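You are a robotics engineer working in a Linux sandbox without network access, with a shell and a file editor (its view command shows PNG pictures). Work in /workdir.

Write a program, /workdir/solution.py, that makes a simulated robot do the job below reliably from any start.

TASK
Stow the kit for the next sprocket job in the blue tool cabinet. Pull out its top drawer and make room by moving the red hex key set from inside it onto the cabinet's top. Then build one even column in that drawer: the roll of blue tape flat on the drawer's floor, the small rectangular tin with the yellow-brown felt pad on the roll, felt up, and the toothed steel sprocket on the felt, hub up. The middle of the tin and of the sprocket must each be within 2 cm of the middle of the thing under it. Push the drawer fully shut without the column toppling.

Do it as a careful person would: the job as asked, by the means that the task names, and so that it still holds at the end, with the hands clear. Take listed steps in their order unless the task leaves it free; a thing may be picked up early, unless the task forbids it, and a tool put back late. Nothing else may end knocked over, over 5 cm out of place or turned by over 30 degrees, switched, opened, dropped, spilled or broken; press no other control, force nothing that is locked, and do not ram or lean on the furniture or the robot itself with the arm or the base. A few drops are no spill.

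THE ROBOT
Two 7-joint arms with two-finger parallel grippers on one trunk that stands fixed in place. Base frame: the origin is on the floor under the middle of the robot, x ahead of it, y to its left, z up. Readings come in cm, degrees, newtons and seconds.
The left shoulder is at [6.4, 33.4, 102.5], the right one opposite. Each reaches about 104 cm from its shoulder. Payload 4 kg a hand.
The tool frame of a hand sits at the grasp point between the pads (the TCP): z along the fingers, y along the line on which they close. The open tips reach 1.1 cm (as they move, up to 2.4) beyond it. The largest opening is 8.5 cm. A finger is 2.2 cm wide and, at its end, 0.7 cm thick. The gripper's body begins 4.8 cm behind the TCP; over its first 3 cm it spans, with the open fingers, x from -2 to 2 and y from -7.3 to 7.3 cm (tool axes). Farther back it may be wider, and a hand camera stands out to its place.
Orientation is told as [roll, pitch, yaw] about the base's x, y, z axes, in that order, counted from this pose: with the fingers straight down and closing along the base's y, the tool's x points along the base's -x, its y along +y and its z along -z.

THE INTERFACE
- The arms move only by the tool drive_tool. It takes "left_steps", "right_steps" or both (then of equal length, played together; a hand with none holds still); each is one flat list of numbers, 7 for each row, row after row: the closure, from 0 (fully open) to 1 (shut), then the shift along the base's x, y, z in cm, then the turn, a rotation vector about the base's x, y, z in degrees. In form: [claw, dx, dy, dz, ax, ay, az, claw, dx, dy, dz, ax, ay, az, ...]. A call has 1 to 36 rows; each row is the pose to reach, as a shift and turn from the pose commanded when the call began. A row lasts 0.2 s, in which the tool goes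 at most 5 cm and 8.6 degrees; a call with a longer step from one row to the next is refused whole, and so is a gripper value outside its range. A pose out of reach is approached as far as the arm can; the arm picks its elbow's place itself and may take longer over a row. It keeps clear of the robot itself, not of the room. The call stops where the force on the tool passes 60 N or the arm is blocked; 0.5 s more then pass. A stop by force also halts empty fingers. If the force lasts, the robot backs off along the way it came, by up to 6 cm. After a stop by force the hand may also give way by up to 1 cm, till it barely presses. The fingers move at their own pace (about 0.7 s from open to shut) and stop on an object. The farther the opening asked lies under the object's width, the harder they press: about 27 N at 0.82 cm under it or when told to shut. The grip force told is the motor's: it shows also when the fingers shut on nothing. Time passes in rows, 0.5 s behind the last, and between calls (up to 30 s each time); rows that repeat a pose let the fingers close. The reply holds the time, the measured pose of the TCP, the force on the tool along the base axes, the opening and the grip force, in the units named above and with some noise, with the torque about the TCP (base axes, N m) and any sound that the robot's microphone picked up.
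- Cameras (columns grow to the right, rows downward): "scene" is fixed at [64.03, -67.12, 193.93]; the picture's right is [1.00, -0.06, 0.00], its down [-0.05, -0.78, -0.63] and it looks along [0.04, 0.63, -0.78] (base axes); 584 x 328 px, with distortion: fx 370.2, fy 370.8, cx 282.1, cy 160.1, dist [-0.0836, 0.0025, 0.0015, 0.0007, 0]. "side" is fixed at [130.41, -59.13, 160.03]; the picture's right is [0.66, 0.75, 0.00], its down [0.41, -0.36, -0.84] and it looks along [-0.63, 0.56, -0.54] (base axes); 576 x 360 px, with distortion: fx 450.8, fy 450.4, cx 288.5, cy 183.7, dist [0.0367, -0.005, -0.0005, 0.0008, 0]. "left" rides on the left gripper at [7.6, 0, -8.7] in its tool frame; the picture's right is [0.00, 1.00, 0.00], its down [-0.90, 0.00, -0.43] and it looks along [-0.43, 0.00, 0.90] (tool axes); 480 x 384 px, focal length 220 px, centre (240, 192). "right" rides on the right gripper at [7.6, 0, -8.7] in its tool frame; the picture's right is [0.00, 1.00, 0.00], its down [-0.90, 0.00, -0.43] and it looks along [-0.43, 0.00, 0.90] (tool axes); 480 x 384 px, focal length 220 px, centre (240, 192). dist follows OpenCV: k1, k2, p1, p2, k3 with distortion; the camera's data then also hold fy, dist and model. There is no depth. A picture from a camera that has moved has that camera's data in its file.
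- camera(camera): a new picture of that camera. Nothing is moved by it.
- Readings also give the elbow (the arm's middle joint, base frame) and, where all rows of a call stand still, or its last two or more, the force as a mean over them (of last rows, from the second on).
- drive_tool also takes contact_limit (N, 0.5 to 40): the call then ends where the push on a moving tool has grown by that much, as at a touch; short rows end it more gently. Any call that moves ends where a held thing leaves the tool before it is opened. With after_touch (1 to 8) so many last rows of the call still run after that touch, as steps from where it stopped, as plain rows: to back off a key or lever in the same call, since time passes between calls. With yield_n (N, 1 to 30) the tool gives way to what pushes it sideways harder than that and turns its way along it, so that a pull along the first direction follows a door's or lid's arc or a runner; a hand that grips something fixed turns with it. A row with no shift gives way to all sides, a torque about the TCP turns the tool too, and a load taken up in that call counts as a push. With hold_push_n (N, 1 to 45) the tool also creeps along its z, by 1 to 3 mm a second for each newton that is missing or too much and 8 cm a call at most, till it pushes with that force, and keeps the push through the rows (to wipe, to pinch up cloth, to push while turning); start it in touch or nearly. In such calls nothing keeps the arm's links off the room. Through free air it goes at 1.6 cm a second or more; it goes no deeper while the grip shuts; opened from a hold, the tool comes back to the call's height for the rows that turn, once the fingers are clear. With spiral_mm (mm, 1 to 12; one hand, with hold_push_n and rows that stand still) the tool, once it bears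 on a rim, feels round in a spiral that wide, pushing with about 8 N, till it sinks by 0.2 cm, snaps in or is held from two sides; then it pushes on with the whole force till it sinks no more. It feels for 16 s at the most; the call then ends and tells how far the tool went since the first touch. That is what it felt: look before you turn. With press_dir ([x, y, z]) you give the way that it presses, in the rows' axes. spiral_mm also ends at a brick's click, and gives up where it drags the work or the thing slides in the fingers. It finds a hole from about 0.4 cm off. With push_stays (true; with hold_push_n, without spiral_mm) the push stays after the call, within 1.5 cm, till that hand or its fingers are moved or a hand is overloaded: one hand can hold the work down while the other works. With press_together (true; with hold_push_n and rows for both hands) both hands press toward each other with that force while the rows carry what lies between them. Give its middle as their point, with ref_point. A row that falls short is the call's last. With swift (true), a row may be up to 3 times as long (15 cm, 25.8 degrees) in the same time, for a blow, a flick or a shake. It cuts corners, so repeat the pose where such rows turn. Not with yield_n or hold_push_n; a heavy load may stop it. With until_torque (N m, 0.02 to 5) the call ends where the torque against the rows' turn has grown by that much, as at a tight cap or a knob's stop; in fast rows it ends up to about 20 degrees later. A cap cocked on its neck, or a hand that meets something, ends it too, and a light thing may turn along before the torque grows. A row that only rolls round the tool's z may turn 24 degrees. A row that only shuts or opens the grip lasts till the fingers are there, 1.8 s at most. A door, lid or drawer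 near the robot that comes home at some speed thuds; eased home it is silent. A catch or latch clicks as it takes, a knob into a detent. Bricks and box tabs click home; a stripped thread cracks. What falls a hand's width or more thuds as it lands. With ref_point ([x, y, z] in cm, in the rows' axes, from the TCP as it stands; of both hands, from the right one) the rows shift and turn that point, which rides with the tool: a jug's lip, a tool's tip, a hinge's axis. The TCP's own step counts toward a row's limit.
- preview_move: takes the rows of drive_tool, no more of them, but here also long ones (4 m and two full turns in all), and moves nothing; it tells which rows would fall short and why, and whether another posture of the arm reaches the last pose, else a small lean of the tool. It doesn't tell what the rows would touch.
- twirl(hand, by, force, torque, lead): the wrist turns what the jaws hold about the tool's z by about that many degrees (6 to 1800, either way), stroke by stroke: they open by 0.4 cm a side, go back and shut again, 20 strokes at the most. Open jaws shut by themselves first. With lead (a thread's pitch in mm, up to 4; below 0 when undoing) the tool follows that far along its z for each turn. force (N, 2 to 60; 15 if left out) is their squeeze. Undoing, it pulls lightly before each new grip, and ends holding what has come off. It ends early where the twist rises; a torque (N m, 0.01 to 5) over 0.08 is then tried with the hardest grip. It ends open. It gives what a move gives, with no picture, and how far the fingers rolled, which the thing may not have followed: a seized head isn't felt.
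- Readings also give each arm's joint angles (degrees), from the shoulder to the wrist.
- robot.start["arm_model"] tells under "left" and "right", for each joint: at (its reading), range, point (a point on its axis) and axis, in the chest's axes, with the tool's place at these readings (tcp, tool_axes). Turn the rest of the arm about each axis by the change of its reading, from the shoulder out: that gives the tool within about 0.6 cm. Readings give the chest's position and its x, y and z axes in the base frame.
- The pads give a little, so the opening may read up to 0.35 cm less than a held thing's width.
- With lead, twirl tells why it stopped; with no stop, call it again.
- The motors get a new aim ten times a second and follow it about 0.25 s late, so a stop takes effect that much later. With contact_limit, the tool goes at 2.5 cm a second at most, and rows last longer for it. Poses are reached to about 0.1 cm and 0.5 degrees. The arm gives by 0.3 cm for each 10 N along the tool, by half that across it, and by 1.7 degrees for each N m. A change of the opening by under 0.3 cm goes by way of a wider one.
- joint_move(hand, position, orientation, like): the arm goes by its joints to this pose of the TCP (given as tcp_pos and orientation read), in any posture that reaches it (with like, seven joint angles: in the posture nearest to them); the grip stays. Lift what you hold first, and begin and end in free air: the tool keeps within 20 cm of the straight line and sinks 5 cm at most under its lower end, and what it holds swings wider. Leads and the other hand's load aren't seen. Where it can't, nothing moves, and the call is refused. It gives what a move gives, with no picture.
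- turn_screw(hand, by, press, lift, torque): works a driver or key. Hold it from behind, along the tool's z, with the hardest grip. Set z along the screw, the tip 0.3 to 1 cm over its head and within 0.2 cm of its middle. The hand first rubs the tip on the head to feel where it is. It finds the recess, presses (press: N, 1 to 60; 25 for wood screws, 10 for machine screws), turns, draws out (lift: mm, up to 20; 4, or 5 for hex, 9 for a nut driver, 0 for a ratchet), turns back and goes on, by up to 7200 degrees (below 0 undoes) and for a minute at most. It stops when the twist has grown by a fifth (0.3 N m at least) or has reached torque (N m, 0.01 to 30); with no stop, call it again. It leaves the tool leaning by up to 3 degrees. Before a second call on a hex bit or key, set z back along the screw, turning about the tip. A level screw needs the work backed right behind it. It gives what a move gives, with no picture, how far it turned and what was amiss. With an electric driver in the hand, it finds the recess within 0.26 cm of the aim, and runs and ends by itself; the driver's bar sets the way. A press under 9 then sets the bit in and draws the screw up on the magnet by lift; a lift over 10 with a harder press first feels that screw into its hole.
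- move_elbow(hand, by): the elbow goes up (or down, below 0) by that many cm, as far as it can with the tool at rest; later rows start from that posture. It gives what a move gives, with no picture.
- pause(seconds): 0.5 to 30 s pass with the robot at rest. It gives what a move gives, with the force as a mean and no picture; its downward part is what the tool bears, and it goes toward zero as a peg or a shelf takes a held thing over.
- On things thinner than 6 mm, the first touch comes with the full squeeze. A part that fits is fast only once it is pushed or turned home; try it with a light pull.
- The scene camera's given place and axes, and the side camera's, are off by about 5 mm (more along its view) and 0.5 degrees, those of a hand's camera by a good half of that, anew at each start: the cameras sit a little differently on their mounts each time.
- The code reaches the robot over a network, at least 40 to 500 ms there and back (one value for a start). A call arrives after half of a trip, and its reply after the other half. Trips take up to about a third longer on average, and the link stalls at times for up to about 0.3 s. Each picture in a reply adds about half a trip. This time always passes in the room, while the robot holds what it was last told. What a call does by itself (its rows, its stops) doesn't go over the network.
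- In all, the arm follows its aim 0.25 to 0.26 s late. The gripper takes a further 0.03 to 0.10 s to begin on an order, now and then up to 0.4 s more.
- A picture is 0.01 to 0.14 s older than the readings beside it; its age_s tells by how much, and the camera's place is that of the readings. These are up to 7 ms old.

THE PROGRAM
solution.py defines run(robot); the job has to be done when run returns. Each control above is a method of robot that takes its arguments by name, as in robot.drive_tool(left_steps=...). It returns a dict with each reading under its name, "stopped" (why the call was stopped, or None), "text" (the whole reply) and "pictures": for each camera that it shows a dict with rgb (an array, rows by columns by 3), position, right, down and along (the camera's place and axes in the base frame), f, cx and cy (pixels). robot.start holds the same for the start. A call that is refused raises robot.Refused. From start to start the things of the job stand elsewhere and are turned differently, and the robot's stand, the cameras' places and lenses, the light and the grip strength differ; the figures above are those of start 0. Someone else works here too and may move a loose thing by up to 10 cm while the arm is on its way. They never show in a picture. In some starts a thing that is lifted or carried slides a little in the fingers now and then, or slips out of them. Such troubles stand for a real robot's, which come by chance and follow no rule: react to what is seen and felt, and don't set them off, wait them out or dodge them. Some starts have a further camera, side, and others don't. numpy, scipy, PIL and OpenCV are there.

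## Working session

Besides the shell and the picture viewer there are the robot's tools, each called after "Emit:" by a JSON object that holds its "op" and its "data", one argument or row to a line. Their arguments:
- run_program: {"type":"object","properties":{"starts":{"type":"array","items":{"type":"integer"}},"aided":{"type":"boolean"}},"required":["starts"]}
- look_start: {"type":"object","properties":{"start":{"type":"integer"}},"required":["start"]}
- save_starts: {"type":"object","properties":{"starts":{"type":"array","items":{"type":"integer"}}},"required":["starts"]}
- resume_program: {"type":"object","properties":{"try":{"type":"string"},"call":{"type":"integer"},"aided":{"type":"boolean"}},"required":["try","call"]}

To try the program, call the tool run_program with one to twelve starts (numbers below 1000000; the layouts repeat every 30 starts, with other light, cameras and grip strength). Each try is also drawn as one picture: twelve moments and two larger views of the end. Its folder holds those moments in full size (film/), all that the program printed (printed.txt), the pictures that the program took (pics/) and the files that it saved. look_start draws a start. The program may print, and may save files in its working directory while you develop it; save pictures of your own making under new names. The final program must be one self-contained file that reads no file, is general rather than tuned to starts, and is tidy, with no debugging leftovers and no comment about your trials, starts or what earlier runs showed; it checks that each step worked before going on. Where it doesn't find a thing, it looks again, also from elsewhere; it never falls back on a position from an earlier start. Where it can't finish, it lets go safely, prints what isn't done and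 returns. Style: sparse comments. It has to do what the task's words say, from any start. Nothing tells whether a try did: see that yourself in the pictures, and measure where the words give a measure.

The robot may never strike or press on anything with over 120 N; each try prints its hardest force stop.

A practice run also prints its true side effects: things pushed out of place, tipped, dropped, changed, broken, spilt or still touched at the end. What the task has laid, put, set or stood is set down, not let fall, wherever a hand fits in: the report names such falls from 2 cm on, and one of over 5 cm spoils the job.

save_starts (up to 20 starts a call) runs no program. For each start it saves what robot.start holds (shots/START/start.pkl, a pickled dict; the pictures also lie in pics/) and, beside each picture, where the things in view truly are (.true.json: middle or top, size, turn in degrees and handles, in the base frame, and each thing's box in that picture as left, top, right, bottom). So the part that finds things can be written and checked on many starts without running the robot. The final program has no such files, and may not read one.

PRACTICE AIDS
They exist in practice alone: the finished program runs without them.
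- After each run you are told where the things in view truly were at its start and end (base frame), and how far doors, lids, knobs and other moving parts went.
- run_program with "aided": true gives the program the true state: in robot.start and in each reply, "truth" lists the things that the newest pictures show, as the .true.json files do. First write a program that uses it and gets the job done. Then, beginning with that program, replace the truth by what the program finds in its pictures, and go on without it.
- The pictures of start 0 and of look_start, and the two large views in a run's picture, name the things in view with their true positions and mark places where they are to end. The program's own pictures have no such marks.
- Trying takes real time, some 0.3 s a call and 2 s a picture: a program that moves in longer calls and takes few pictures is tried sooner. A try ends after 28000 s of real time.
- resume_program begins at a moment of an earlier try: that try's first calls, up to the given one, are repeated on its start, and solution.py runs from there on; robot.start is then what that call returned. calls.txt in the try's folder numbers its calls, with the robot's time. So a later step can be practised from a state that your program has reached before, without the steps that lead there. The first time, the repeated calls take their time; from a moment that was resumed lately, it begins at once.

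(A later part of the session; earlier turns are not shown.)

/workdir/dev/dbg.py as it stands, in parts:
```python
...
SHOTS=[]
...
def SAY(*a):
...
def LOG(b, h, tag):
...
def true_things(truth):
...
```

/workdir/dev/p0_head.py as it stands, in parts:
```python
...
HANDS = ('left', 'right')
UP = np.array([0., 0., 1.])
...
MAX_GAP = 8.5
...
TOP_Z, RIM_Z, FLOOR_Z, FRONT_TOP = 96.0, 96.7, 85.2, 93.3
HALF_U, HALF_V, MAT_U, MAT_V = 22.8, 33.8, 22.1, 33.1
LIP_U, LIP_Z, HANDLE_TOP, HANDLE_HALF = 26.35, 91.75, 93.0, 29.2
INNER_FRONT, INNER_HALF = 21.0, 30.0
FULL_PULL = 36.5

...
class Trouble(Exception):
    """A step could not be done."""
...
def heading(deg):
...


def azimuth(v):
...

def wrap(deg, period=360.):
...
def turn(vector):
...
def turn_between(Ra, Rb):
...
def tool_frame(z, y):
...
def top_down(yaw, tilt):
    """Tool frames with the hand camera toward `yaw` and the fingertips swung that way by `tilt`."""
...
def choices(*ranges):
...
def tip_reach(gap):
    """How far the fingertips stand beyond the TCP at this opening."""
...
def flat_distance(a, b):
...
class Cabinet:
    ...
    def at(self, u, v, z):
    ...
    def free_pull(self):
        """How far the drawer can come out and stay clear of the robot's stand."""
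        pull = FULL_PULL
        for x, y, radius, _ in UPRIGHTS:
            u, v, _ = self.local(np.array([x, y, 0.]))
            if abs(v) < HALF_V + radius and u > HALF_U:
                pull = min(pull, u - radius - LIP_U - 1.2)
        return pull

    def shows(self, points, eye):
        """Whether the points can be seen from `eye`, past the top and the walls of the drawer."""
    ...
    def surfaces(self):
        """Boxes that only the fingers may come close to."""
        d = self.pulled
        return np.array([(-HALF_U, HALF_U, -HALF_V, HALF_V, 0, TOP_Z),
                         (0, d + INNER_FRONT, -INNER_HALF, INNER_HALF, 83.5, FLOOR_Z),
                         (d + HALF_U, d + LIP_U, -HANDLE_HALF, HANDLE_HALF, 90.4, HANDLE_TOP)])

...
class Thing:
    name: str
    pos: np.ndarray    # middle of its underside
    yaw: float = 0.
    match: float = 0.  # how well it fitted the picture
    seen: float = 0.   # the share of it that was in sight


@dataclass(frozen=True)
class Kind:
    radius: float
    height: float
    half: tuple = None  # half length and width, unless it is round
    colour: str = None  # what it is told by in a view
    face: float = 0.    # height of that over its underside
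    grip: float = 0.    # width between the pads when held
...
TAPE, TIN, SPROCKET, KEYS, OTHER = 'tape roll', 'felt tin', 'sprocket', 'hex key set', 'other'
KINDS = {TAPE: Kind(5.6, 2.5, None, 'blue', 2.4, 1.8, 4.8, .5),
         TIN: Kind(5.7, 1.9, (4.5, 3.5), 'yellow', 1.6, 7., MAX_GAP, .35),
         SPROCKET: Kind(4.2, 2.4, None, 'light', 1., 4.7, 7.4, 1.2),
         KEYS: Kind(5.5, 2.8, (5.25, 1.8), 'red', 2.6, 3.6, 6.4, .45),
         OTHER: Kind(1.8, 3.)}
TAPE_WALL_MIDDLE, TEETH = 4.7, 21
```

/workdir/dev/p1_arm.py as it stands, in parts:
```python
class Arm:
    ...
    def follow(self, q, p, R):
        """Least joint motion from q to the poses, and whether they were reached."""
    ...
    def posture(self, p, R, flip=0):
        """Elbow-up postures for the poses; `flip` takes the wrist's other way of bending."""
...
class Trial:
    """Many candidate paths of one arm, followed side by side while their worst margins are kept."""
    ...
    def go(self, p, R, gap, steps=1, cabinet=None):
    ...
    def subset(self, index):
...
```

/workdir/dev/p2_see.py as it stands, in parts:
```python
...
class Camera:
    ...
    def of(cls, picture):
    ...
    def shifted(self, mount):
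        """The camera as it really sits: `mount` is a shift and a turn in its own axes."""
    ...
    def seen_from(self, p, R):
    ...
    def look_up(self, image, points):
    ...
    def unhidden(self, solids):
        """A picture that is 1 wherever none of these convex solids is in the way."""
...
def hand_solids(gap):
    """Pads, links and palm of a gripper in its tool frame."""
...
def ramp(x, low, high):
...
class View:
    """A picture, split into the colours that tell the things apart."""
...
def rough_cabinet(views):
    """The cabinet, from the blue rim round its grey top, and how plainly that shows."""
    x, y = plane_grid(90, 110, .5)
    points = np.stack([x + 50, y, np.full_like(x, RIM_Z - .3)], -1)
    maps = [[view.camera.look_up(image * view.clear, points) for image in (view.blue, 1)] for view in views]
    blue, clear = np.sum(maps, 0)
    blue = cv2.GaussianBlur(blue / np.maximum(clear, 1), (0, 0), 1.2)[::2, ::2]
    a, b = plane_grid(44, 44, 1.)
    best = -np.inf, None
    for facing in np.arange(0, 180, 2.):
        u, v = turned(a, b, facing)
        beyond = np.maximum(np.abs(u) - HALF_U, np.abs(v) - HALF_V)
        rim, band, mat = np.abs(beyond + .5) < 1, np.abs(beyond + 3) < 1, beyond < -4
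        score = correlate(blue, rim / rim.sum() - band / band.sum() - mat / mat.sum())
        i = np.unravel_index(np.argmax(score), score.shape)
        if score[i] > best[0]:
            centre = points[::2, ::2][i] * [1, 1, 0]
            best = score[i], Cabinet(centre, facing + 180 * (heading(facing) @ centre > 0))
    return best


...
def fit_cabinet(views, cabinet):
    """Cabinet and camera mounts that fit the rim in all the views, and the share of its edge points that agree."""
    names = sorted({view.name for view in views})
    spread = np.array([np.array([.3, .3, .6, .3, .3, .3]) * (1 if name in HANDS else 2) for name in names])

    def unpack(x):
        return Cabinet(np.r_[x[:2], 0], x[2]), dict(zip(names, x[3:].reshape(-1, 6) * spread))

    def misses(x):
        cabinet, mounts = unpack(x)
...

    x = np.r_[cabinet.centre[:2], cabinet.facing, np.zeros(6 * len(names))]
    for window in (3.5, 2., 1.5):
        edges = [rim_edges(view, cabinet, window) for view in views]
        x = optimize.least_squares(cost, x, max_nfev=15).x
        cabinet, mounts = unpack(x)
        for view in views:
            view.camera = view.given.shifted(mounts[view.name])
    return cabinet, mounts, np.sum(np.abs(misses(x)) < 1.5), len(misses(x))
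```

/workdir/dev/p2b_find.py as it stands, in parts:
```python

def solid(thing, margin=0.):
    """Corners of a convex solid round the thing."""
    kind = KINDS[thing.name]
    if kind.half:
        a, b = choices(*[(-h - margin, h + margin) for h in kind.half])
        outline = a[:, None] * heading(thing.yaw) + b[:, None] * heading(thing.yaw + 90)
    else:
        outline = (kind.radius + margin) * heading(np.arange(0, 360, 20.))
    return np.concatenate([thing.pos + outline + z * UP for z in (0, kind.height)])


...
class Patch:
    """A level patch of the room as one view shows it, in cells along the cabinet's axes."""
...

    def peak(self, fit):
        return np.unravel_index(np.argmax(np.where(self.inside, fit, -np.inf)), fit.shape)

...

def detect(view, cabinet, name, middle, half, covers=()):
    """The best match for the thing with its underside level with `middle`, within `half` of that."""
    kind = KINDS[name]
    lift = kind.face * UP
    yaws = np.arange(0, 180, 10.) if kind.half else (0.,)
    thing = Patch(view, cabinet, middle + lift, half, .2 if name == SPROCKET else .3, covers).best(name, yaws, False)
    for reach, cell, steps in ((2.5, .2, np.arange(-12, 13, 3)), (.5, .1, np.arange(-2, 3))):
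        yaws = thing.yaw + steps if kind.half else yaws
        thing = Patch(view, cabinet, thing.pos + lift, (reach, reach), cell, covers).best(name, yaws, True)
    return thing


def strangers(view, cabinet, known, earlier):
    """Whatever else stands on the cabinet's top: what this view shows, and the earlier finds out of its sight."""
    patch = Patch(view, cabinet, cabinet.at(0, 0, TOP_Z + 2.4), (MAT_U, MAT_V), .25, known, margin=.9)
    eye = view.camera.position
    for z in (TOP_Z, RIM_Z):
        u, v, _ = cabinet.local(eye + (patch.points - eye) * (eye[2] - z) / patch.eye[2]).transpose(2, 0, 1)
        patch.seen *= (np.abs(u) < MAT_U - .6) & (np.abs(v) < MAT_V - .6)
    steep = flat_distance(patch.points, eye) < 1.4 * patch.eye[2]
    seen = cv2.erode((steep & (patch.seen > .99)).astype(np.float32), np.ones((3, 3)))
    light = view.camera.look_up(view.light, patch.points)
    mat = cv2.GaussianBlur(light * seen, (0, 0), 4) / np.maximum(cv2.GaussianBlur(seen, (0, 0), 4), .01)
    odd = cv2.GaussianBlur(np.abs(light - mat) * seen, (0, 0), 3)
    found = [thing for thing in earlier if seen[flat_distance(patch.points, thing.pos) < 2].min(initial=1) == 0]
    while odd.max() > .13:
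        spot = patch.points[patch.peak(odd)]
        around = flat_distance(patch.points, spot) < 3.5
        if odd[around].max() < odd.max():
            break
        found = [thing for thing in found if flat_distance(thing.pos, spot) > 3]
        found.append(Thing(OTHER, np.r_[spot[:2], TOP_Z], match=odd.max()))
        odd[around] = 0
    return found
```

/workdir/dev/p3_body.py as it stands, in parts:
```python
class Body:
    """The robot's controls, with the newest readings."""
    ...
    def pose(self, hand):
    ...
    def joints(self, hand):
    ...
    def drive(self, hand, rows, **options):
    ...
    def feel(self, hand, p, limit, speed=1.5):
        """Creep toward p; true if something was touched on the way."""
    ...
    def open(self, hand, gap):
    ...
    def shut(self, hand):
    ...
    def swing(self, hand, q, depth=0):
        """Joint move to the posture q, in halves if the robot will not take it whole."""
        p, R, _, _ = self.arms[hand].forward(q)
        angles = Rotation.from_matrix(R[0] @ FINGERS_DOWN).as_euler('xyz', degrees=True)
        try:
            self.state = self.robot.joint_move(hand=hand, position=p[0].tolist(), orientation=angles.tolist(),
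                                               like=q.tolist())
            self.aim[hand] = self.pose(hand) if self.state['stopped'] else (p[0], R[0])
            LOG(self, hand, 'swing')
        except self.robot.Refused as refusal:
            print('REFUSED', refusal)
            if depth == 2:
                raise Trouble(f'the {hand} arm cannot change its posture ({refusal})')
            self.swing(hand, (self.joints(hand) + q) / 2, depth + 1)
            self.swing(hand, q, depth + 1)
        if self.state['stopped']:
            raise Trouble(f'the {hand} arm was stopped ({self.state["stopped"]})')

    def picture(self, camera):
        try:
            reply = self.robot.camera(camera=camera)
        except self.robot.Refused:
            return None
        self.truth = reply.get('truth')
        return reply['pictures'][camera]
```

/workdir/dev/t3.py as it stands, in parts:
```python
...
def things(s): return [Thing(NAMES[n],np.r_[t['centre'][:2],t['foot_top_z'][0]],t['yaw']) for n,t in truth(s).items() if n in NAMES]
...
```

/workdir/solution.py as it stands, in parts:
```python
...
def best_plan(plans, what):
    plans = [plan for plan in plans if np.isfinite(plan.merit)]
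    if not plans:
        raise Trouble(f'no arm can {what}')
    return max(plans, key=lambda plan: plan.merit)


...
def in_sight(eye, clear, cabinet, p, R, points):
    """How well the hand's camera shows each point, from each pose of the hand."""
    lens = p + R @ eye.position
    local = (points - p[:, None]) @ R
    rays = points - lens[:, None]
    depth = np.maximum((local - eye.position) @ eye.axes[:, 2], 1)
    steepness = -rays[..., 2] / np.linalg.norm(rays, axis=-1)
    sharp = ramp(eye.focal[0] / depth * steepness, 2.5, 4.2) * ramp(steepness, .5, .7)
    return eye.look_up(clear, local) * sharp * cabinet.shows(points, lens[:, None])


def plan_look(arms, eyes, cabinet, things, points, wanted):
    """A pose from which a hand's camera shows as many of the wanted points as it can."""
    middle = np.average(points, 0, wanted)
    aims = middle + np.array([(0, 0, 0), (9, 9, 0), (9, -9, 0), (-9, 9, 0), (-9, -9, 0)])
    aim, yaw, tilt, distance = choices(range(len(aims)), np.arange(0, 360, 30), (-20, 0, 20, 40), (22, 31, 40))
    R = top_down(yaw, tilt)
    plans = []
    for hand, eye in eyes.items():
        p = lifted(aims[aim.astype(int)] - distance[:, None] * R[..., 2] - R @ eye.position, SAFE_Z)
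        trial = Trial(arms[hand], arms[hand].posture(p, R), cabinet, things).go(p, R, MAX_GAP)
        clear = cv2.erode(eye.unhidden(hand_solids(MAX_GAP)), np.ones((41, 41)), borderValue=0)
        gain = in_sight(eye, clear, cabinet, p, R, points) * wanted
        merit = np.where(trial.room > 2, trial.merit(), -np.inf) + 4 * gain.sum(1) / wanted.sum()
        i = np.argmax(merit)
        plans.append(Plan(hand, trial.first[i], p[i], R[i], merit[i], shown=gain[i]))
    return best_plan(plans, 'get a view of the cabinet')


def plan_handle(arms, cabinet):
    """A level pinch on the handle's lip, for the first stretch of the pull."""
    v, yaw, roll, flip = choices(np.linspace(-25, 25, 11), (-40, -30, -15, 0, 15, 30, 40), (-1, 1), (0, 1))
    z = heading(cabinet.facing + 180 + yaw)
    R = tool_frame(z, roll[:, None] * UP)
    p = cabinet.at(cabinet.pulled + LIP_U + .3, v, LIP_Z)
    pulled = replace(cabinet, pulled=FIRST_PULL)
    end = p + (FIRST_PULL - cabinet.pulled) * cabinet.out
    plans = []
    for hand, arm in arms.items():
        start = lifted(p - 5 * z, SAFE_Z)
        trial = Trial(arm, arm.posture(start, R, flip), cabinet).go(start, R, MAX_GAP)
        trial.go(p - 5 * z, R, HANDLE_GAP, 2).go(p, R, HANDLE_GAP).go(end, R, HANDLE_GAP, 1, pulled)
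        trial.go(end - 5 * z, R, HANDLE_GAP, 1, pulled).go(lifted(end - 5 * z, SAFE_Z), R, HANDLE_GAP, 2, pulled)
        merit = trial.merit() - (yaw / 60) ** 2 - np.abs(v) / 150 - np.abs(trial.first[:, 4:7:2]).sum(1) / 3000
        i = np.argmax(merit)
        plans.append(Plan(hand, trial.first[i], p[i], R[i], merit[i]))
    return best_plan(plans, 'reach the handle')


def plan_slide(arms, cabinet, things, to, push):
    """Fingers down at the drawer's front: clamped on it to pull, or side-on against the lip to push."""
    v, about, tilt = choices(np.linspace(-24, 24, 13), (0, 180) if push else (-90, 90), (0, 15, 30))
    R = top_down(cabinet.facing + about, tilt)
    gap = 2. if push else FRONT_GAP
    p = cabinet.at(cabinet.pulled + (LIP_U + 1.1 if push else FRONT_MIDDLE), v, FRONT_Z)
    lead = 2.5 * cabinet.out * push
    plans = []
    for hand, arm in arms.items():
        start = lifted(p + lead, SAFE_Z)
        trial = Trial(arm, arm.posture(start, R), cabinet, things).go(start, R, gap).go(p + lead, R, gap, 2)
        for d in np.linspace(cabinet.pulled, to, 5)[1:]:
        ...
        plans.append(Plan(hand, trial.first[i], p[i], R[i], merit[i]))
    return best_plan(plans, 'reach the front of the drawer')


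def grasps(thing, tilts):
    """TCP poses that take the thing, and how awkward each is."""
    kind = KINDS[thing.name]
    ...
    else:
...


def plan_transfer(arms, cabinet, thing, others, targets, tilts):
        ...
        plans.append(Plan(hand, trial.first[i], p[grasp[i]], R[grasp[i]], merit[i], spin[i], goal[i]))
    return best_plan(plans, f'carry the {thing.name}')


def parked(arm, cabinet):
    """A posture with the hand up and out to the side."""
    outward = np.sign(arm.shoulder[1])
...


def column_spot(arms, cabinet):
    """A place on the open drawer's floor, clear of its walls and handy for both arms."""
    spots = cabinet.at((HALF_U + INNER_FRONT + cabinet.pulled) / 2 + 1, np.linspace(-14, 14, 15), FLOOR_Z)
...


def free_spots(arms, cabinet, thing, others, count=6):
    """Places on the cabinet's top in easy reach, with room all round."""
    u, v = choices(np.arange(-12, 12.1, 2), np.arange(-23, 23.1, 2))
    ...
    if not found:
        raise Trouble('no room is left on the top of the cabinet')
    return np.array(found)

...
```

Emit:
{"op": "resume_program", "data": {
  "try": "005_start4",
  "call": 22,
  "aided": true
}}

```text
start 4: the program ran to its end; ended at 155 s after 46 calls; force stops 0; side effects: none; picture: runs/006_start4/film.png
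truly, at the start (base frame, cm): top tool cabinet drawer middle [53.1, -17.8, 87.2], slid to 0.0 (shut 0.0, open 37.5); tool cabinet top top [60.1, -24.7, 96.0], turned -135.0 degrees; masking tape middle [56.8, -35.7, 97.2], turned -156.0 degrees; oiled felt pad middle [38.6, -33.2, 96.9], turned 140.0 degrees; timing sprocket middle [69.2, -23.5, 97.2], turned -147.0 degrees; socket middle [47.3, -51.7, 97.4], turned -135.0 degrees
truly, at the end (base frame, cm): top tool cabinet drawer middle [30.5, 4.9, 87.2], slid to 32.0 (shut 0.0, open 37.5); hex key set middle [38.1, 0.1, 86.6], turned 40.0 degrees; tool cabinet top top [60.1, -24.7, 96.0], turned -135.0 degrees; masking tape middle [51.9, -35.5, 97.2], turned -156.0 degrees; top tool cabinet drawer inside top [36.8, -1.5, 85.2], turned -135.0 degrees; oiled felt pad middle [34.8, -33.2, 96.9], turned 140.0 degrees; timing sprocket middle [69.2, -23.4, 97.2], turned -147.0 degrees; second tool cabinet drawer middle [53.1, -17.8, 77.9], slid to 0.0 (shut 0.0, open 37.5); socket middle [47.3, -51.7, 97.4], turned -135.0 degrees; third tool cabinet drawer middle [53.1, -17.8, 68.5], slid to 0.0 (shut 0.0, open 37.5)
truly, parts that move: top tool cabinet drawer slides from 0 (shut) to 375 (open) mm: 0 at the start, 0 to 320 on the way, 320 at the end; second tool cabinet drawer slides from 0 (shut) to 375 (open) mm: 0 at the start, 0 to 0 on the way, 0 at the end; third tool cabinet drawer slides from 0 (shut) to 375 (open) mm: 0 at the start, 0 to 0 on the way, 0 at the end; fourth tool cabinet drawer slides from 0 (shut) to 375 (open) mm: 0 at the start, 0 to 0 on the way, 0 at the end
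hex key set right touch True [ 0.09  0.01 -0.01] [-0.4  0.8  1.2]
 drag None [ 0.2 -0.2  4.8] [-3.48  3.53  0.  ]
 moved 4.313351365237937 [-3.2  2.9  0. ] -12.0 0
felt tin right touch True [ 0.05 -0.04 -0.01] [-0.3 -0.3  1.4]
 drag None [0.7 0.2 3.6] [-4.89 -0.05 -0.  ]
 moved 3.7999354225322586 [-3.8  0.   0. ] 0.0 0
tape roll right touch True [0.06 0.02 0.  ] [-0.6 -0.7  0.2]
 drag None [ 1.6 -0.8  4.3] [-4.87  0.28  0.  ]
 moved 4.903719744015148 [-4.9  0.2  0. ] 0.0 0
sprocket right touch True [ 0.16  0.05 -0.28] [-0.4  0.5  0.9]
 drag None [-0.3  0.  -0.5] [-4.81 -0.63 -2.28]
 moved -0.014882253339664663 [0.  0.1 0. ] 0.0 0
```

```bash
cd /workdir/dev && cat > p4_plan.py <<'E'


SAFE_Z = 108.        # a hand changes posture no lower than this
CARRY_Z = 100.3      # underside of a carried thing
HOVER, NEAR = 11.5, 3.5
FIRST_PULL, HANDLE_GAP, FRONT_GAP, PUSH_GAP = 9., 6., 8., 2.
FRONT_MIDDLE, FRONT_WIDTH, FRONT_Z = (INNER_FRONT + LIP_U) / 2, LIP_U - INNER_FRONT, 92.6
PUSH_U = LIP_U + 1.1  # the TCP when the side of the fingers touches the lip


@dataclass
class Plan:
    hand: str
    posture: np.ndarray
    p: np.ndarray
    R: np.ndarray
    merit: float
    target: np.ndarray = None
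    shown: np.ndarray = None


def best_plan(plans, what):
    plans = [plan for plan in plans if np.isfinite(plan.merit)]
    if not plans:
        raise Trouble(f'no arm can {what}')
    return max(plans, key=lambda plan: plan.merit)


def likeness(p, R, earlier, scale):
    """How much the poses resemble those of the earlier plans."""
    return sum(np.exp(-np.sum((p - plan.p) ** 2, 1) / scale ** 2 - np.sum(turn_between(R, plan.R) ** 2, 1) / 900)
               for plan in earlier)


def hover_over(p, R):
    return p + HOVER * (UP - .6 * R[..., 2] * [1, 1, 0])


def lifted(p, z):
    p = np.array(p, float)
    p[..., 2] = np.maximum(p[..., 2], z)
    return p


def in_sight(eye, clear, cabinet, p, R, points):
    """How well the hand's camera shows each point, from each pose of the hand."""
    lens = p + R @ eye.position
    local = (points - p[:, None]) @ R
    rays = points - lens[:, None]
    depth = np.maximum((local - eye.position) @ eye.axes[:, 2], 1)
    steepness = -rays[..., 2] / np.linalg.norm(rays, axis=-1)
    sharp = ramp(eye.focal[0] / depth * steepness, 2.5, 4.2) * ramp(steepness, .5, .7)
    return eye.look_up(clear, local) * sharp * cabinet.shows(points, lens[:, None])


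def plan_look(arms, eyes, cabinet, things, points, wanted, earlier):
    """A new pose from which a hand's camera shows as many of the wanted points as it can."""
    middle = np.average(points, 0, wanted)
    aims = middle + np.array([(0, 0, 0), (9, 9, 0), (9, -9, 0), (-9, 9, 0), (-9, -9, 0)])
    aim, yaw, tilt, distance = choices(range(len(aims)), np.arange(0, 360, 30), (-20, 0, 20, 40), (22, 31, 40))
    R = top_down(yaw, tilt)
    plans = []
    for hand, eye in eyes.items():
        p = lifted(aims[aim.astype(int)] - distance[:, None] * R[..., 2] - R @ eye.position, SAFE_Z)
        trial = Trial(arms[hand], arms[hand].posture(p, R), cabinet, things).go(p, R, MAX_GAP)
        clear = cv2.erode(eye.unhidden(hand_solids(MAX_GAP)), np.ones((41, 41)), borderValue=0)
        shown = in_sight(eye, clear, cabinet, p, R, points)
        merit = np.where(trial.room > 2, trial.merit(), -np.inf) + 4 * shown @ wanted / wanted.sum()
        merit -= likeness(p, R, earlier, 8.)
        i = np.argmax(merit)
        plans.append(Plan(hand, trial.first[i], p[i], R[i], merit[i], shown=shown[i]))
    return best_plan(plans, 'get a view of the cabinet')


def plan_handle(arms, cabinet, failed):
    """A level pinch on the handle's lip, for the first stretch of the pull."""
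    v, yaw, roll, flip = choices(np.linspace(-25, 25, 11), (-40, -30, -15, 0, 15, 30, 40), (-1, 1), (0, 1))
    z = heading(cabinet.facing + 180 + yaw)
    R = tool_frame(z, roll[:, None] * UP)
    p = cabinet.at(cabinet.pulled + LIP_U + .3, v, LIP_Z)
    pulled = replace(cabinet, pulled=FIRST_PULL)
    end = p + (FIRST_PULL - cabinet.pulled) * cabinet.out
    plans = []
    for hand, arm in arms.items():
        start = lifted(p - 5 * z, SAFE_Z)
        trial = Trial(arm, arm.posture(start, R, flip), cabinet).go(start, R, MAX_GAP)
        trial.go(p - 5 * z, R, HANDLE_GAP, 2).go(p, R, HANDLE_GAP).go(end, R, HANDLE_GAP, 1, pulled)
        trial.go(end - 5 * z, R, HANDLE_GAP, 1, pulled).go(lifted(end - 5 * z, SAFE_Z), R, HANDLE_GAP, 2, pulled)
        merit = trial.merit() - (yaw / 60) ** 2 - np.abs(v) / 150 - np.abs(trial.first[:, 4:7:2]).sum(1) / 3000
        merit -= likeness(p, R, failed, 6.)
        i = np.argmax(merit)
        plans.append(Plan(hand, trial.first[i], p[i], R[i], merit[i]))
    return best_plan(plans, 'reach the handle')


def plan_slide(arms, cabinet, things, failed, push):
    """Fingers down at the drawer's front: clamped on it to pull it out, or side-on against the lip to push it in."""
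    v, about, tilt = choices(np.linspace(-24, 24, 13), (0, 180) if push else (-90, 90), (0, 15, 30))
    R = top_down(cabinet.facing + about, tilt)
    gap, to = (PUSH_GAP, 0.) if push else (FRONT_GAP, cabinet.free_pull())
    p = cabinet.at(cabinet.pulled + (PUSH_U if push else FRONT_MIDDLE), v, FRONT_Z)
    lead = 2.5 * cabinet.out * push
    plans = []
    for hand, arm in arms.items():
        start = lifted(p + lead, SAFE_Z)
        trial = Trial(arm, arm.posture(start, R), cabinet, things).go(start, R, gap).go(p + lead, R, gap, 2)
        for pulled in np.linspace(cabinet.pulled, to, 5)[1:]:
            moved = replace(cabinet, pulled=pulled)
            end = p + (pulled - cabinet.pulled) * cabinet.out
            trial.go(end, R, gap, 1, moved)
        trial.go(lifted(end + lead, SAFE_Z), R, gap, 2, moved)
        merit = trial.merit() - tilt / 40 - np.abs(v) / 100 - likeness(p, R, failed, 6.)
        i = np.argmax(merit)
        plans.append(Plan(hand, trial.first[i], p[i], R[i], merit[i]))
    return best_plan(plans, 'reach the front of the drawer')


def grasps(thing):
    """TCP poses that take the thing, and how awkward each is."""
    kind = KINDS[thing.name]
    round_about, tilts = np.arange(0, 360, 15), (-15, 0, 15, 25, 35, 45)
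    if thing.name == TAPE:
        yaw, tilt, side = choices(round_about, tilts, (-1, 1))
        shift, awkward = TAPE_WALL_MIDDLE * side[:, None] * heading(yaw - 90), 0
    elif thing.name == SPROCKET:
        yaw, tilt = choices(round_about, tilts)
        shift, awkward = 0, 0
    else:
        yaw, tilt, along = choices((thing.yaw, thing.yaw + 180), tilts, (-1.5, 0, 1.5))
        shift, awkward = along[:, None] * heading(yaw), np.abs(along) / 5
    R, t = top_down(yaw, tilt), np.radians(tilt)[:, None]
    pad = thing.pos + shift + (kind.tips + np.cos(t) + 1.1 * np.abs(np.sin(t))) * UP
    return pad - (tip_reach(kind.grip) - 1) * R[..., 2], R, awkward + np.abs(tilt) / 50


def set_downs(trial, thing, p, R, targets):
    """Ways to set down, level, a thing that is held at the poses p, R: which hold, where, TCP pose, and merit."""
    gap = KINDS[thing.name].gap
    hold, goal, spin = choices(range(len(p)), range(len(targets)), np.arange(-160, 161, 20))
    hold, goal = hold.astype(int), targets[goal.astype(int)]
    spun = turn(spin[:, None] * UP)
    p, R = goal + (spun @ (p[hold] - thing.pos)[..., None])[..., 0], spun @ R[hold]
    trial = trial.subset(hold).go(p + (CARRY_Z - goal[:, 2:]) * UP, R, gap, 4)
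    trial.go(p, R, gap, 2).go(lifted(hover_over(p, R), SAFE_Z), R, MAX_GAP, 2)
    return hold, goal, p, R, trial.merit() - np.abs(spin) / 500 - flat_distance(goal, thing.pos) / 300


def plan_transfer(arms, cabinet, thing, others, targets, failed):
    """The best way to take the thing so that it can be set down at one of the targets."""
    gap = KINDS[thing.name].gap
    p, R, awkward = grasps(thing)
    awkward = awkward + likeness(p, R, failed, 2.)
    sheltered = thing.in_drawer and cabinet.local(solid(thing))[:, 0].min() < HALF_U + .8
    plans = []
    for hand, arm in {} if sheltered else arms.items():
        hover = hover_over(p, R)
        trial = Trial(arm, arm.posture(lifted(hover, SAFE_Z), R), cabinet, others)
        trial.go(lifted(hover, SAFE_Z), R, MAX_GAP).go(hover, R, MAX_GAP).go(p + NEAR * UP, R, MAX_GAP).go(p, R, gap)
        trial.go(p + (CARRY_Z - thing.pos[2]) * UP, R, gap, 2)
        merit = trial.merit() - awkward
        short = np.array([i for i in np.argsort(-merit)[:14] if np.isfinite(merit[i])], int)
        if len(short):
            hold, _, _, _, merit = set_downs(trial.subset(short), thing, p[short], R[short], targets)
            merit -= awkward[short[hold]]
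            i = short[hold[np.argmax(merit)]]
            plans.append(Plan(hand, trial.first[i], p[i], R[i], merit.max()))
    return best_plan(plans, f'carry the {thing.name}')


def plan_set_down(hand, trial, thing, p, R, targets):
    _, goal, p, R, merit = set_downs(trial, thing, p[None], R[None], targets)
    i = np.argmax(merit)
    return best_plan([Plan(hand, None, p[i], R[i], merit[i], goal[i])], f'set down the {thing.name}')


def plan_peek(trial, eye, clear, plan):
    """Where, on the way to setting a thing down, the hand's camera sees past it to the target."""
    cabinet = trial.cabinet
    way, distance = choices(np.arange(0, 360, 30), (0, 5, 9, 13))
    shift = distance[:, None] * heading(way)
    over = plan.p + (CARRY_Z - plan.target[2]) * UP
    R = np.broadcast_to(plan.R, (len(way), 3, 3))
    trial = trial.subset(np.zeros(len(way), int)).go(over + shift, R, MAX_GAP, 4).go(over, R, MAX_GAP)
    u, v, _ = cabinet.local(plan.target + shift).T
    above = (np.abs(v) < INNER_HALF - 5) & (u > 6 - HALF_U) & (u < cabinet.pulled + INNER_FRONT - 6)
    shown = in_sight(eye, clear, cabinet, over + shift, R, plan.target + 4.5 * heading(np.arange(0, 360, 20)))
    merit = np.where(above, trial.merit() / 4 + np.minimum(shown.mean(1), .8) - distance / 50, -np.inf)
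    return over + shift[np.argmax(merit)]


def room_at(spots, thing, others):
    """The gap that the thing would have to the nearest of the others at its level."""
    gaps = [flat_distance(spots, other.pos) - KINDS[other.name].radius - KINDS[thing.name].radius
            for other in others if other.in_drawer == (spots[..., 2].min() < FRONT_TOP)]
    return np.min(gaps + [np.full(spots.shape[:-1], 10.)], 0)


def strain_at(spots, arms):
    return np.maximum(np.min([flat_distance(spots, arm.shoulder) for arm in arms.values()], 0) - 50, 0) / 2


def plan_drag(arms, cabinet, thing, others, failed):
    """Shut fingertips on top of a thing that cannot be taken where it is, to draw it into the open."""
    kind = KINDS[thing.name]
    way, distance = choices(np.arange(0, 360, 20), (5, 9, 13))
    shifts = distance[:, None] * heading(way)
    u, v, _ = cabinet.local(thing.pos + shifts).T
    back, front, side = (HALF_U, cabinet.pulled + INNER_FRONT, INNER_HALF) if thing.in_drawer else (-MAT_U, MAT_U, MAT_V)
    margin = np.minimum.reduce([u - back, front - u, side - np.abs(v)])
    passing = room_at(thing.pos + np.linspace(.3, 1, 5)[:, None, None] * shifts, thing, others).min(0)
    worth = np.minimum(room_at(thing.pos + shifts, thing, others), margin - 4) - strain_at(thing.pos + shifts, arms)
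    free = (margin > kind.radius + .5) & (passing > min(room_at(thing.pos, thing, others), .5))
    shifts = shifts[[i for i in np.argsort(distance / 6 - worth) if free[i]][:3]]

    spots = {TAPE: TAPE_WALL_MIDDLE * heading(np.arange(0, 360, 45)), SPROCKET: np.zeros((1, 3))}.get(
        thing.name, np.array([-3., 0, 3.])[:, None] * heading(thing.yaw))
    spot, shift, yaw, tilt = choices(range(len(spots)), range(len(shifts)), np.arange(0, 360, 20), (0, 20, 35, 50))
    spot, shift = spots[spot.astype(int)], shifts[shift.astype(int)]
    R = top_down(yaw, tilt)
    z = R[..., 2]
    p = thing.pos + spot + (kind.height + 1.1 * np.sin(np.radians(tilt)))[:, None] * UP - tip_reach(0) * z
    plans = []
    for hand, arm in arms.items() if len(shifts) else ():
        start = lifted(p - 9 * z, SAFE_Z)
        trial = Trial(arm, arm.posture(start, R), cabinet, others).go(start, R, 0).go(p - 9 * z, R, 0)
        trial.go(p, R, 0, 3).go(p + shift, R, 0, 2).go(p + shift - 4 * z, R, 0)
        trial.go(lifted(p + shift - 4 * z, SAFE_Z), R, 0, 2)
        merit = trial.merit() - tilt / 100 - np.linalg.norm(spot, axis=1) / 10 - likeness(p, R, failed, 2.)
        i = np.argmax(merit)
        plans.append(Plan(hand, trial.first[i], p[i], R[i], merit[i], p[i] + shift[i]))
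    return best_plan(plans, f'get at the {thing.name}')


def parked(arm, cabinet):
    """A posture with the hand up and out to the side."""
    outward = np.sign(arm.shoulder[1])
    swing, radius = choices((85, 70, 100, 55), (30, 25))
    p = lifted(arm.shoulder + radius[:, None] * heading(outward * swing), 119.)
    R = top_down(outward * swing, np.full(len(p), 10.))
    trial = Trial(arm, arm.posture(p, R), cabinet).go(p, R, MAX_GAP)
    return trial.first[np.argmax(trial.merit() - np.arange(len(p)) / 50)]


def column_spot(arms, cabinet):
    """A place on the open drawer's floor, clear of its walls and handy for both arms."""
    spots = cabinet.at((HALF_U + INNER_FRONT + cabinet.pulled) / 2 + 1, np.linspace(-14, 14, 15), FLOOR_Z)
    strain = sum((flat_distance(spots, arm.shoulder) - 45) ** 2 for arm in arms.values())
    return spots[np.argmin(strain)]


def free_spots(arms, cabinet, thing, others, count=6):
    """Places on the cabinet's top in easy reach, with room all round."""
    spots = cabinet.at(*choices(np.arange(-12, 12.1, 2), np.arange(-23, 23.1, 2)), TOP_Z)
    room = room_at(spots, thing, others)
    merit = np.where(room > 2, room - strain_at(spots, arms) - flat_distance(spots, thing.pos) / 30, -np.inf)
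    found = []
    while len(found) < count and np.isfinite(merit.max()):
        found.append(spots[np.argmax(merit)])
        merit[flat_distance(spots, found[-1]) < 5] = -np.inf
    if not found:
        raise Trouble('no room is left on the top of the cabinet')
    return np.array(found)
E
python3 - <<'E'
s=open('/workdir/dev/p0_head.py').read()
s=s.replace('''    seen: float = 0.   # the share of it that was in sight
''','''    seen: float = 0.   # the share of it that was in sight

    @property
    def top(self):
        return self.pos + KINDS[self.name].height * UP

    @property
    def in_drawer(self):
        return self.pos[2] < FRONT_TOP
''').replace("u - radius - LIP_U - 1.2","u - radius - LIP_U - 1.5").replace("FULL_PULL = 36.5","FULL_PULL = 36.")
s=s.replace("TAPE_WALL_MIDDLE, TEETH","COLUMN = (TAPE, TIN, SPROCKET)\nTAPE_WALL_MIDDLE, TEETH")
open('/workdir/dev/p0_head.py','w').write(s)
s=open('/workdir/dev/p2b_find.py').read()
a=s.index('def detect('); b=s.index('def strangers(')
s=s[:a]+'''def follow(view, cabinet, thing, covers):
    """The best match for the thing close to where it is believed to be."""
    kind = KINDS[thing.name]
    for reach, cell, steps in ((2.5, .2, np.arange(-12, 13, 3)), (.5, .1, np.arange(-2, 3))):
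        patch = Patch(view, cabinet, thing.pos + kind.face * UP, (reach, reach), cell, covers)
        thing = patch.best(thing.name, thing.yaw + steps if kind.half else (0.,), True)
    return thing


def detect(view, cabinet, name, middle, half, covers):
    """The best match for the thing with its underside level with `middle`, within `half` of that."""
    kind = KINDS[name]
    patch = Patch(view, cabinet, middle + kind.face * UP, half, .2 if name == SPROCKET else .3, covers)
    return follow(view, cabinet, patch.best(name, np.arange(0, 180, 10.) if kind.half else (0.,), False), covers)


'''+s[b:]
open('/workdir/dev/p2b_find.py','w').write(s)
E
cat > p5_scene.py <<'E'


class Scene:
    """What is known of the cabinet and the things, kept up to date from the pictures of the hands."""

    def __init__(self, cabinet):
        self.cabinet, self.things, self.others = cabinet, {}, []

    def besides(self, name=None, places=()):
        """Everything but the named thing and what it rests on at these places."""
        return [thing for thing in (*self.things.values(), *self.others) if thing.name != name and not any(
            flat_distance(thing.pos, place) < 5 and thing.top[2] < place[2] + .3 for place in places)]

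    def covers(self, name, z):
        return [thing for thing in self.besides(name) if thing.top[2] > z + KINDS[name].face + .5]

    def areas(self):
        """Middle and half size of the surfaces that things may lie on."""
        cabinet = self.cabinet
        areas = [(cabinet.at(0, 0, TOP_Z), (MAT_U - 1.5, MAT_V - 1.5))]
        if cabinet.pulled > FIRST_PULL + 1:
            back, front = HALF_U - 7, cabinet.pulled + INNER_FRONT - 1.5
            areas.append((cabinet.at((back + front) / 2, 0, FLOOR_Z), ((front - back) / 2, INNER_HALF - 1.5)))
        return areas

    def slide(self, pulled):
        for name, thing in self.things.items():
            if thing.in_drawer:
                self.things[name] = replace(thing, pos=thing.pos + (pulled - self.cabinet.pulled) * self.cabinet.out)
        self.cabinet.pulled = pulled

    def notice(self, view, held=None):
        """Check the known things that the view should show, and look for the missing ones."""
        for thing in sorted(self.things.values(), key=lambda thing: -thing.top[2]):
            name, covers = thing.name, self.covers(thing.name, thing.pos[2])
            patch = Patch(view, self.cabinet, thing.pos + KINDS[name].face * UP, (0, 0), .2, covers)
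            if patch.slant() > 1.3 or patch.best(name, [thing.yaw], True).seen < .4:
                continue
            found = follow(view, self.cabinet, thing, covers)
            if found.match > PLAIN_MATCH and found.seen > .3:
                self.things[name] = found
            elif name != held:
                del self.things[name]
        for name in (*COLUMN, KEYS):
            if name not in self.things:
                self.seek(view, name)
        self.others = strangers(view, self.cabinet, list(self.things.values()), self.others)

    def seek(self, view, name):
        self.others = [thing for thing in self.others]
        places = self.areas() + [(thing.top, (3., 3.)) for thing in self.things.values()]
        finds = []
        for middle, half in places:
            covers = [thing for thing in self.covers(name, middle[2]) if thing.name != OTHER]
            found = detect(view, self.cabinet, name, middle, half, covers)
            inside = (np.abs(self.cabinet.local(found.pos) - self.cabinet.local(middle))[:2] < np.add(half, 1)).all()
            if inside and found.match > PLAIN_MATCH and found.seen > .45:
                finds.append(found)
        if finds:
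            best = max(finds, key=lambda thing: thing.match)
            stacked = [thing for thing in finds if flat_distance(thing.pos, best.pos) < 4]
            self.things[name] = max(stacked, key=lambda thing: thing.pos[2])
            self.others = [thing for thing in self.others if room_at(thing.pos, thing, [self.things[name]]) > 0]
E
cat > p6_job.py <<'E'


class Job:
    def __init__(self, robot):
        self.body = Body(robot)
        self.arms = self.body.arms
        self.given_eyes = {hand: Camera.of(robot.start['pictures'][hand]).seen_from(*self.body.pose(hand))
                           for hand in HANDS}
        self.eyes, self.mounts = dict(self.given_eyes), {}
        self.scene = None
        self.active = set(HANDS)  # the hands that are not parked
        self.hold = None          # hand, name, and the thing's place and heading in the tool frame
        self.failed = []          # plans that did not work
        self.done = set()

    @property
    def cabinet(self):
        return self.scene.cabinet

    def run(self):
        self.find_cabinet()
        for _ in range(2):
            self.open_drawer()
            self.arrange()
            if self.shut_drawer():
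                return
        raise Trouble('the drawer does not shut')

    # Moving about

    def rise(self, hand):
        p, _ = self.body.aim[hand]
        if p[2] < SAFE_Z - .5:
            self.body.reach(hand, lifted(p, SAFE_Z))

    def park(self, hand):
        if hand in self.active:
            self.rise(hand)
            self.body.swing(hand, parked(self.arms[hand], self.cabinet))
            self.active.discard(hand)

    def begin(self, plan, gap=MAX_GAP):
        for hand in self.active - {plan.hand}:
            self.park(hand)
        self.rise(plan.hand)
        self.active.add(plan.hand)
        self.body.swing(plan.hand, plan.posture)
        self.body.open(plan.hand, gap)
        return plan.hand

    def trial(self, hand, obstacles):
        return Trial(self.arms[hand], [self.body.joints(hand)], self.cabinet, obstacles)

    # Looking

    def view(self, name, picture=None):
        clear = self.eyes[name].unhidden(hand_solids(self.body.gap(name))) if name in HANDS else None
        view = View(name, picture or self.body.picture(name), clear)
        view.camera = view.given.shifted(self.mounts.get(name, np.zeros(6)))
        return view

    def look(self, hand):
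        self.scene.notice(self.view(hand), self.hold and self.hold[1])
        NOTE(self)

    def survey(self, areas, hands):
        """Bring a camera to one new pose after another over the areas; tells the hand and the share still unseen."""
        points = np.concatenate([middle + 2 * UP + np.outer(a, self.cabinet.out) + np.outer(b, self.cabinet.side)
                                 for middle, half in areas
                                 for a, b in [choices(*(np.arange(3 - h, h - 2.9, 4.) for h in half))]])
        wanted, earlier = np.ones(len(points)), []
        for allowed in hands:
            plan = plan_look(self.arms, {hand: self.eyes[hand] for hand in allowed}, self.cabinet,
                             self.scene.besides(), points, wanted, earlier)
            earlier.append(plan)
            wanted *= 1 - .95 * plan.shown
            yield self.begin(plan), wanted.mean()

    def locate(self, name):
        """The thing, looked for on the top and in the drawer unless its place is known."""
        areas = self.scene.areas()
        for where in (areas[::-1] if name == KEYS or name in self.done else areas) * 2:
            if name not in self.scene.things:
                for hand, unseen in self.survey([where], [HANDS] * 4):
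                    self.look(hand)
                    if name in self.scene.things or unseen < .03:
                        break
        if name not in self.scene.things:
            raise Trouble(f'the {name} is nowhere to be seen')
        return self.scene.things[name]

    def find_cabinet(self):
        """Find the cabinet, how the cameras sit on the hands, and what stands on the top."""
        pictures = self.body.state['pictures']
        views = [self.view(name, picture) for name, picture in pictures.items()]
        for lean in (0, 15, 15):
            if lean:
                for hand in HANDS:
                    p, R = self.body.aim[hand]
                    self.body.reach(hand, p + [3, 0, 4], turn([0, -lean, 0]) @ R)
                views = [self.view(name) for name in pictures]
            cabinet, _, support = fit_cabinet(views, rough_cabinet(views))
            if support > 80:
                break
        else:
            raise Trouble('the cabinet is nowhere to be seen')
        self.scene = Scene(cabinet)
        close = []
        for hand, unseen in self.survey(self.scene.areas(), [HANDS[:1], HANDS[1:], HANDS, HANDS]):
            close.append(self.view(hand))
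            if len(close) > 1 and unseen < .08:
                break
        self.scene.cabinet, self.mounts, support = fit_cabinet(views + close, cabinet)
        self.eyes = {hand: eye.shifted(self.mounts[hand]) for hand, eye in self.given_eyes.items()}
        for view in close:
            self.scene.notice(view)
        NOTE(self, support)

    # The drawer

    def open_drawer(self):
        for _ in range(5):
            if self.cabinet.pulled < FIRST_PULL - .5:
                self.pull_by_handle()
            elif self.cabinet.pulled < self.cabinet.free_pull() - 2:
                self.pull_by_front()
            else:
                self.done.add('open')
                return
        raise Trouble('the drawer does not come out')

    def pull(self, plan, to, width):
        """Shut the fingers on the drawer and draw it out, as far as it follows them."""
        body, hand, out = self.body, plan.hand, self.cabinet.out
        if abs(body.shut(hand) - width) < .8:
            start, way = body.aim[hand][0], to - self.cabinet.pulled
            if not body.move(hand, start + max(way - 2, 0) * out, speed=7):
                body.feel(hand, start + way * out, 15, speed=2.5)
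            self.scene.slide(self.cabinet.pulled + (body.aim[hand][0] - start) @ out)
        if self.cabinet.pulled < to - .5:
            self.failed.append(plan)

    def pull_by_handle(self):
        plan = plan_handle(self.arms, self.cabinet, self.failed)
        hand, back = self.begin(plan, HANDLE_GAP), -5 * plan.R[:, 2]
        self.body.reach(hand, plan.p + back, plan.R)
        self.body.feel(hand, plan.p, 8, speed=2.5)
        self.pull(plan, FIRST_PULL, LIP_HEIGHT)
        self.body.open(hand, HANDLE_GAP)
        self.body.reach(hand, self.body.aim[hand][0] + back)

    def pull_by_front(self):
        plan = plan_slide(self.arms, self.cabinet, self.scene.besides(), self.failed, push=False)
        hand = self.begin(plan, FRONT_GAP)
        self.body.reach(hand, plan.p + NEAR * UP, plan.R)
        self.body.feel(hand, plan.p, 6, speed=2.5)
        self.pull(plan, self.cabinet.free_pull(), FRONT_WIDTH)
        self.body.open(hand, FRONT_GAP)

    def shut_drawer(self):
        """Ease the drawer home; true if it went all the way."""
        body, cabinet = self.body, self.cabinet
        on_top = [thing for thing in self.scene.besides() if not thing.in_drawer]
        plan = plan_slide(self.arms, cabinet, on_top, self.failed, push=True)
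        hand, home = self.begin(plan, PUSH_GAP), plan.p - cabinet.pulled * cabinet.out
        body.reach(hand, plan.p + 2.5 * cabinet.out, plan.R)
        body.move(hand, plan.p - cabinet.out, speed=2.5)
        met = body.feel(hand, home + 3 * cabinet.out, 18, speed=2.5)
        met = met or body.feel(hand, home - 1.5 * cabinet.out, 20, speed=1.2)
        self.scene.slide(max((body.pose(hand)[0] - home) @ cabinet.out, 0))
        SAY('shut', met, (body.pose(hand)[0] - home) @ cabinet.out)
        body.reach(hand, body.aim[hand][0] + 2.5 * cabinet.out)
        if met and cabinet.pulled < .7:
            self.done.add('shut')
        return 'shut' in self.done

    # The things

    def place_for(self, name):
        """Where the thing belongs in the column, or None while what goes under it is not in its place."""
        spot = column_spot(self.arms, self.cabinet)
        for below in COLUMN[:COLUMN.index(name)]:
            thing = self.scene.things.get(below)
            if thing is None or not self.is_at(thing, spot):
                return None
            spot = thing.top
        return spot

    @staticmethod
    def is_at(thing, spot):
        return abs(thing.pos[2] - spot[2]) < .5 and flat_distance(thing.pos, spot) < (5 if thing.name == TAPE else 1)

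    def next_move(self):
        """The thing to move next, and whether it goes into the column rather than onto the top."""
        self.done -= {'keys out', 'column'}
        if self.locate(KEYS).in_drawer:
            return KEYS, False
        self.done.add('keys out')
        for i, name in enumerate(COLUMN):
            thing, spot = self.locate(name), self.place_for(name)
            if spot is None:
                return self.next_move()
            if not self.is_at(thing, spot):
                later = [self.scene.things[other] for other in COLUMN[i + 1:] if other in self.scene.things]
                for other in sorted(later, key=lambda other: -other.pos[2]):
                    lies_on = other.pos[2] > thing.pos[2] + .5 and room_at(thing.pos, thing, [other]) < 0
                    if lies_on or room_at(spot, thing, [other]) < 1:
                        return other.name, False
                return name, True
        self.done.add('column')
        return None

    def arrange(self):
        """Move one thing after another till the key set is on the top and the column stands."""
        last = 'things keep ending up out of place'
        for _ in range(24):
            move = self.next_move()
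            if move is None:
                return
            SAY('MOVE', move)
            try:
                self.shift(*move)
            except Trouble as trouble:
                SAY('TROUBLE', trouble)
                last = trouble
                self.let_go()
        raise Trouble(last)

    def targets(self, name, to_column):
        spot = self.place_for(name) if to_column else None
        if spot is not None:
            return spot[None]
        return free_spots(self.arms, self.cabinet, self.scene.things[name], self.scene.besides(name))

    def shift(self, name, to_column):
        thing, targets = self.scene.things[name], self.targets(name, to_column)
        obstacles = self.scene.besides(name, [thing.pos, *targets])
        try:
            plan = plan_transfer(self.arms, self.cabinet, thing, obstacles, targets, self.failed)
        except Trouble:
            self.drag(thing)
        else:
            if self.take(plan, thing):
                self.put(plan.hand, name, to_column)

    def unmoved(self, thing):
        """The thing as just seen, provided it still lies about where it did."""
        now = self.scene.things.get(thing.name)
        if now and np.linalg.norm(now.pos - thing.pos) < 1.2 and abs(wrap(now.yaw - thing.yaw, 180)) < 7:
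            return now

    def drag(self, thing):
        body = self.body
        plan = plan_drag(self.arms, self.cabinet, thing, self.scene.besides(thing.name, [thing.pos]), self.failed)
        SAY('DRAG', plan)
        hand, z = self.begin(plan), plan.R[:, 2]
        self.look(hand)
        now = self.unmoved(thing)
        if now:
            p = plan.p + now.pos - thing.pos
            self.failed.append(plan)
            body.open(hand, 0)
            body.reach(hand, p - 9 * z, plan.R)
            body.reach(hand, p - 2.5 * z)
            if body.feel(hand, p + 2.5 * z, 2, speed=1):
                body.move(hand, body.aim[hand][0] + plan.target - plan.p, speed=3, eased=False, hold_push_n=4,
                          press_dir=[0, 0, -1])
            body.move(hand, body.aim[hand][0] - 4 * z)
            self.rise(hand)
            body.open(hand, MAX_GAP)
            del self.scene.things[thing.name]
            self.look(hand)

    def take(self, plan, planned):
        """Grip the thing, following it by eye on the way down; false if it has gone elsewhere or was missed."""
        body, name, kind = self.body, planned.name, KINDS[planned.name]
        SAY('TAKE', plan.hand, round(plan.merit, 2), 'tilt', np.degrees(np.arccos(-plan.R[2, 2])).round())
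        hand, p, R = self.begin(plan), plan.p, plan.R
        hover = hover_over(p, R)
        for stand_off in (hover - p, NEAR * UP):
            body.reach(hand, p + stand_off, R)
            self.look(hand)
            thing = self.unmoved(planned)
            if thing:
                spin = turn(wrap(thing.yaw - planned.yaw, 180) * UP)
                p, R = thing.pos + spin @ (plan.p - planned.pos), spin @ plan.R
            if not thing or self.trial(hand, self.scene.besides(name, [thing.pos])).go(p, R, kind.gap).room[0] < 0:
                SAY('GONE')
                body.reach(hand, hover)
                return False
        body.reach(hand, p + NEAR * UP, R)
        body.open(hand, kind.gap)
        body.feel(hand, p, 5, speed=2)
        if body.aim[hand][0][2] < p[2] + .8 and abs(body.shut(hand) - kind.grip) < .7:
            self.note_hold(hand, thing)
            return True
        SAY('MISSED')
        self.failed.append(plan)
        body.open(hand, kind.gap)
        self.withdraw(hand)
        return False

    def withdraw(self, hand):
        p, R = self.body.aim[hand]
        self.body.reach(hand, p + NEAR * UP, speed=8)
        self.body.open(hand, MAX_GAP)
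        self.body.reach(hand, hover_over(p, R))
        self.look(hand)

    def note_hold(self, hand, thing):
        p, R = self.body.aim[hand]
        self.hold = hand, thing.name, (thing.pos - p) @ R, heading(thing.yaw) @ R

    def held(self):
        """The held thing, where the hand has it now."""
        hand, name, offset, along = self.hold
        p, R = self.body.aim[hand]
        self.scene.things[name] = Thing(name, p + R @ offset, azimuth(R @ along) if KINDS[name].half else 0.)
        return self.scene.things[name]

    def still_holds(self):
        hand, name = self.hold[:2]
        return self.body.gap(hand) > KINDS[name].grip - 1

    def carry(self, hand, p, R, look=False):
        stopped = self.body.move(hand, p, R, speed=11)
        name = self.held().name
        if stopped or not self.still_holds():
            raise Trouble(f'the {name} did not arrive ({stopped or "it slipped"})')
        if look:
            self.look(hand)
            self.note_hold(hand, self.scene.things[name])

    def put(self, hand, name, to_column):
        """Carry the held thing to its place, after a look at that place, and set it down there."""
        body, scene = self.body, self.scene
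        self.done.add(name)
        for _ in range(4):
            p, R = body.aim[hand]
            self.carry(hand, p + (CARRY_Z - self.held().pos[2]) * UP, R)
            p, R = body.aim[hand]
            targets = self.targets(name, to_column)
            trial = self.trial(hand, scene.besides(name, targets))
            plan = plan_set_down(hand, trial, self.held(), p, R, targets)
            hidden = hand_solids(body.gap(hand)) + [(solid(self.held(), .2) - p) @ R]
            self.carry(hand, plan_peek(trial, self.eyes[hand], self.eyes[hand].unhidden(hidden), plan), plan.R, True)
            for height in (CARRY_Z - plan.target[2], NEAR, NEAR):
                target = self.checked(name, plan.target, to_column)
                if target is None:
                    break
                p = target - plan.R @ self.hold[2]
                self.carry(hand, p + height * UP, plan.R, look=height == NEAR and body.aim[hand][0][2] > p[2] + NEAR + .3)
            if target is not None and self.set_down(hand, p, target):
                return
        raise Trouble(f'the {name} found no place to rest')

    def checked(self, name, target, to_column):
        """The target as the newest pictures have it, or None if it has gone or is not free."""
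        spot = self.place_for(name) if to_column and target[2] < TOP_Z else target
        if spot is not None and flat_distance(spot, target) < 1.5:
            others = [thing for thing in self.scene.besides(name) if thing.top[2] > spot[2] + .3]
            if room_at(spot, self.scene.things[name], others) > 0:
                return spot

    def set_down(self, hand, p, target):
        body, name = self.body, self.hold[1]
        touched = body.feel(hand, p - 1.2 * UP, 3, speed=1.2)
        if touched and self.still_holds() and body.aim[hand][0][2] > p[2] + .5:
            body.feel(hand, p, 10, speed=1)
        SAY('SET', touched, body.aim[hand][0] - p)
        if not self.still_holds():
            raise Trouble(f'the {name} slipped')
        if not touched or body.aim[hand][0][2] > p[2] + 1.8:
            return False
        self.scene.things[name] = replace(self.held(), pos=target)
        self.hold = None
        body.open(hand, KINDS[name].gap)
        self.withdraw(hand)
        return True

    def let_go(self):
        """Set down whatever is still in a hand, right where it is, and lift the hands clear."""
        body = self.body
        if self.hold:
            hand, name = self.hold[:2]
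            body.drive(hand, np.zeros((3, 6)))
            if self.still_holds():
                body.feel(hand, body.aim[hand][0] + (FLOOR_Z - 1 - self.held().pos[2]) * UP, 3, speed=2)
            self.hold = None
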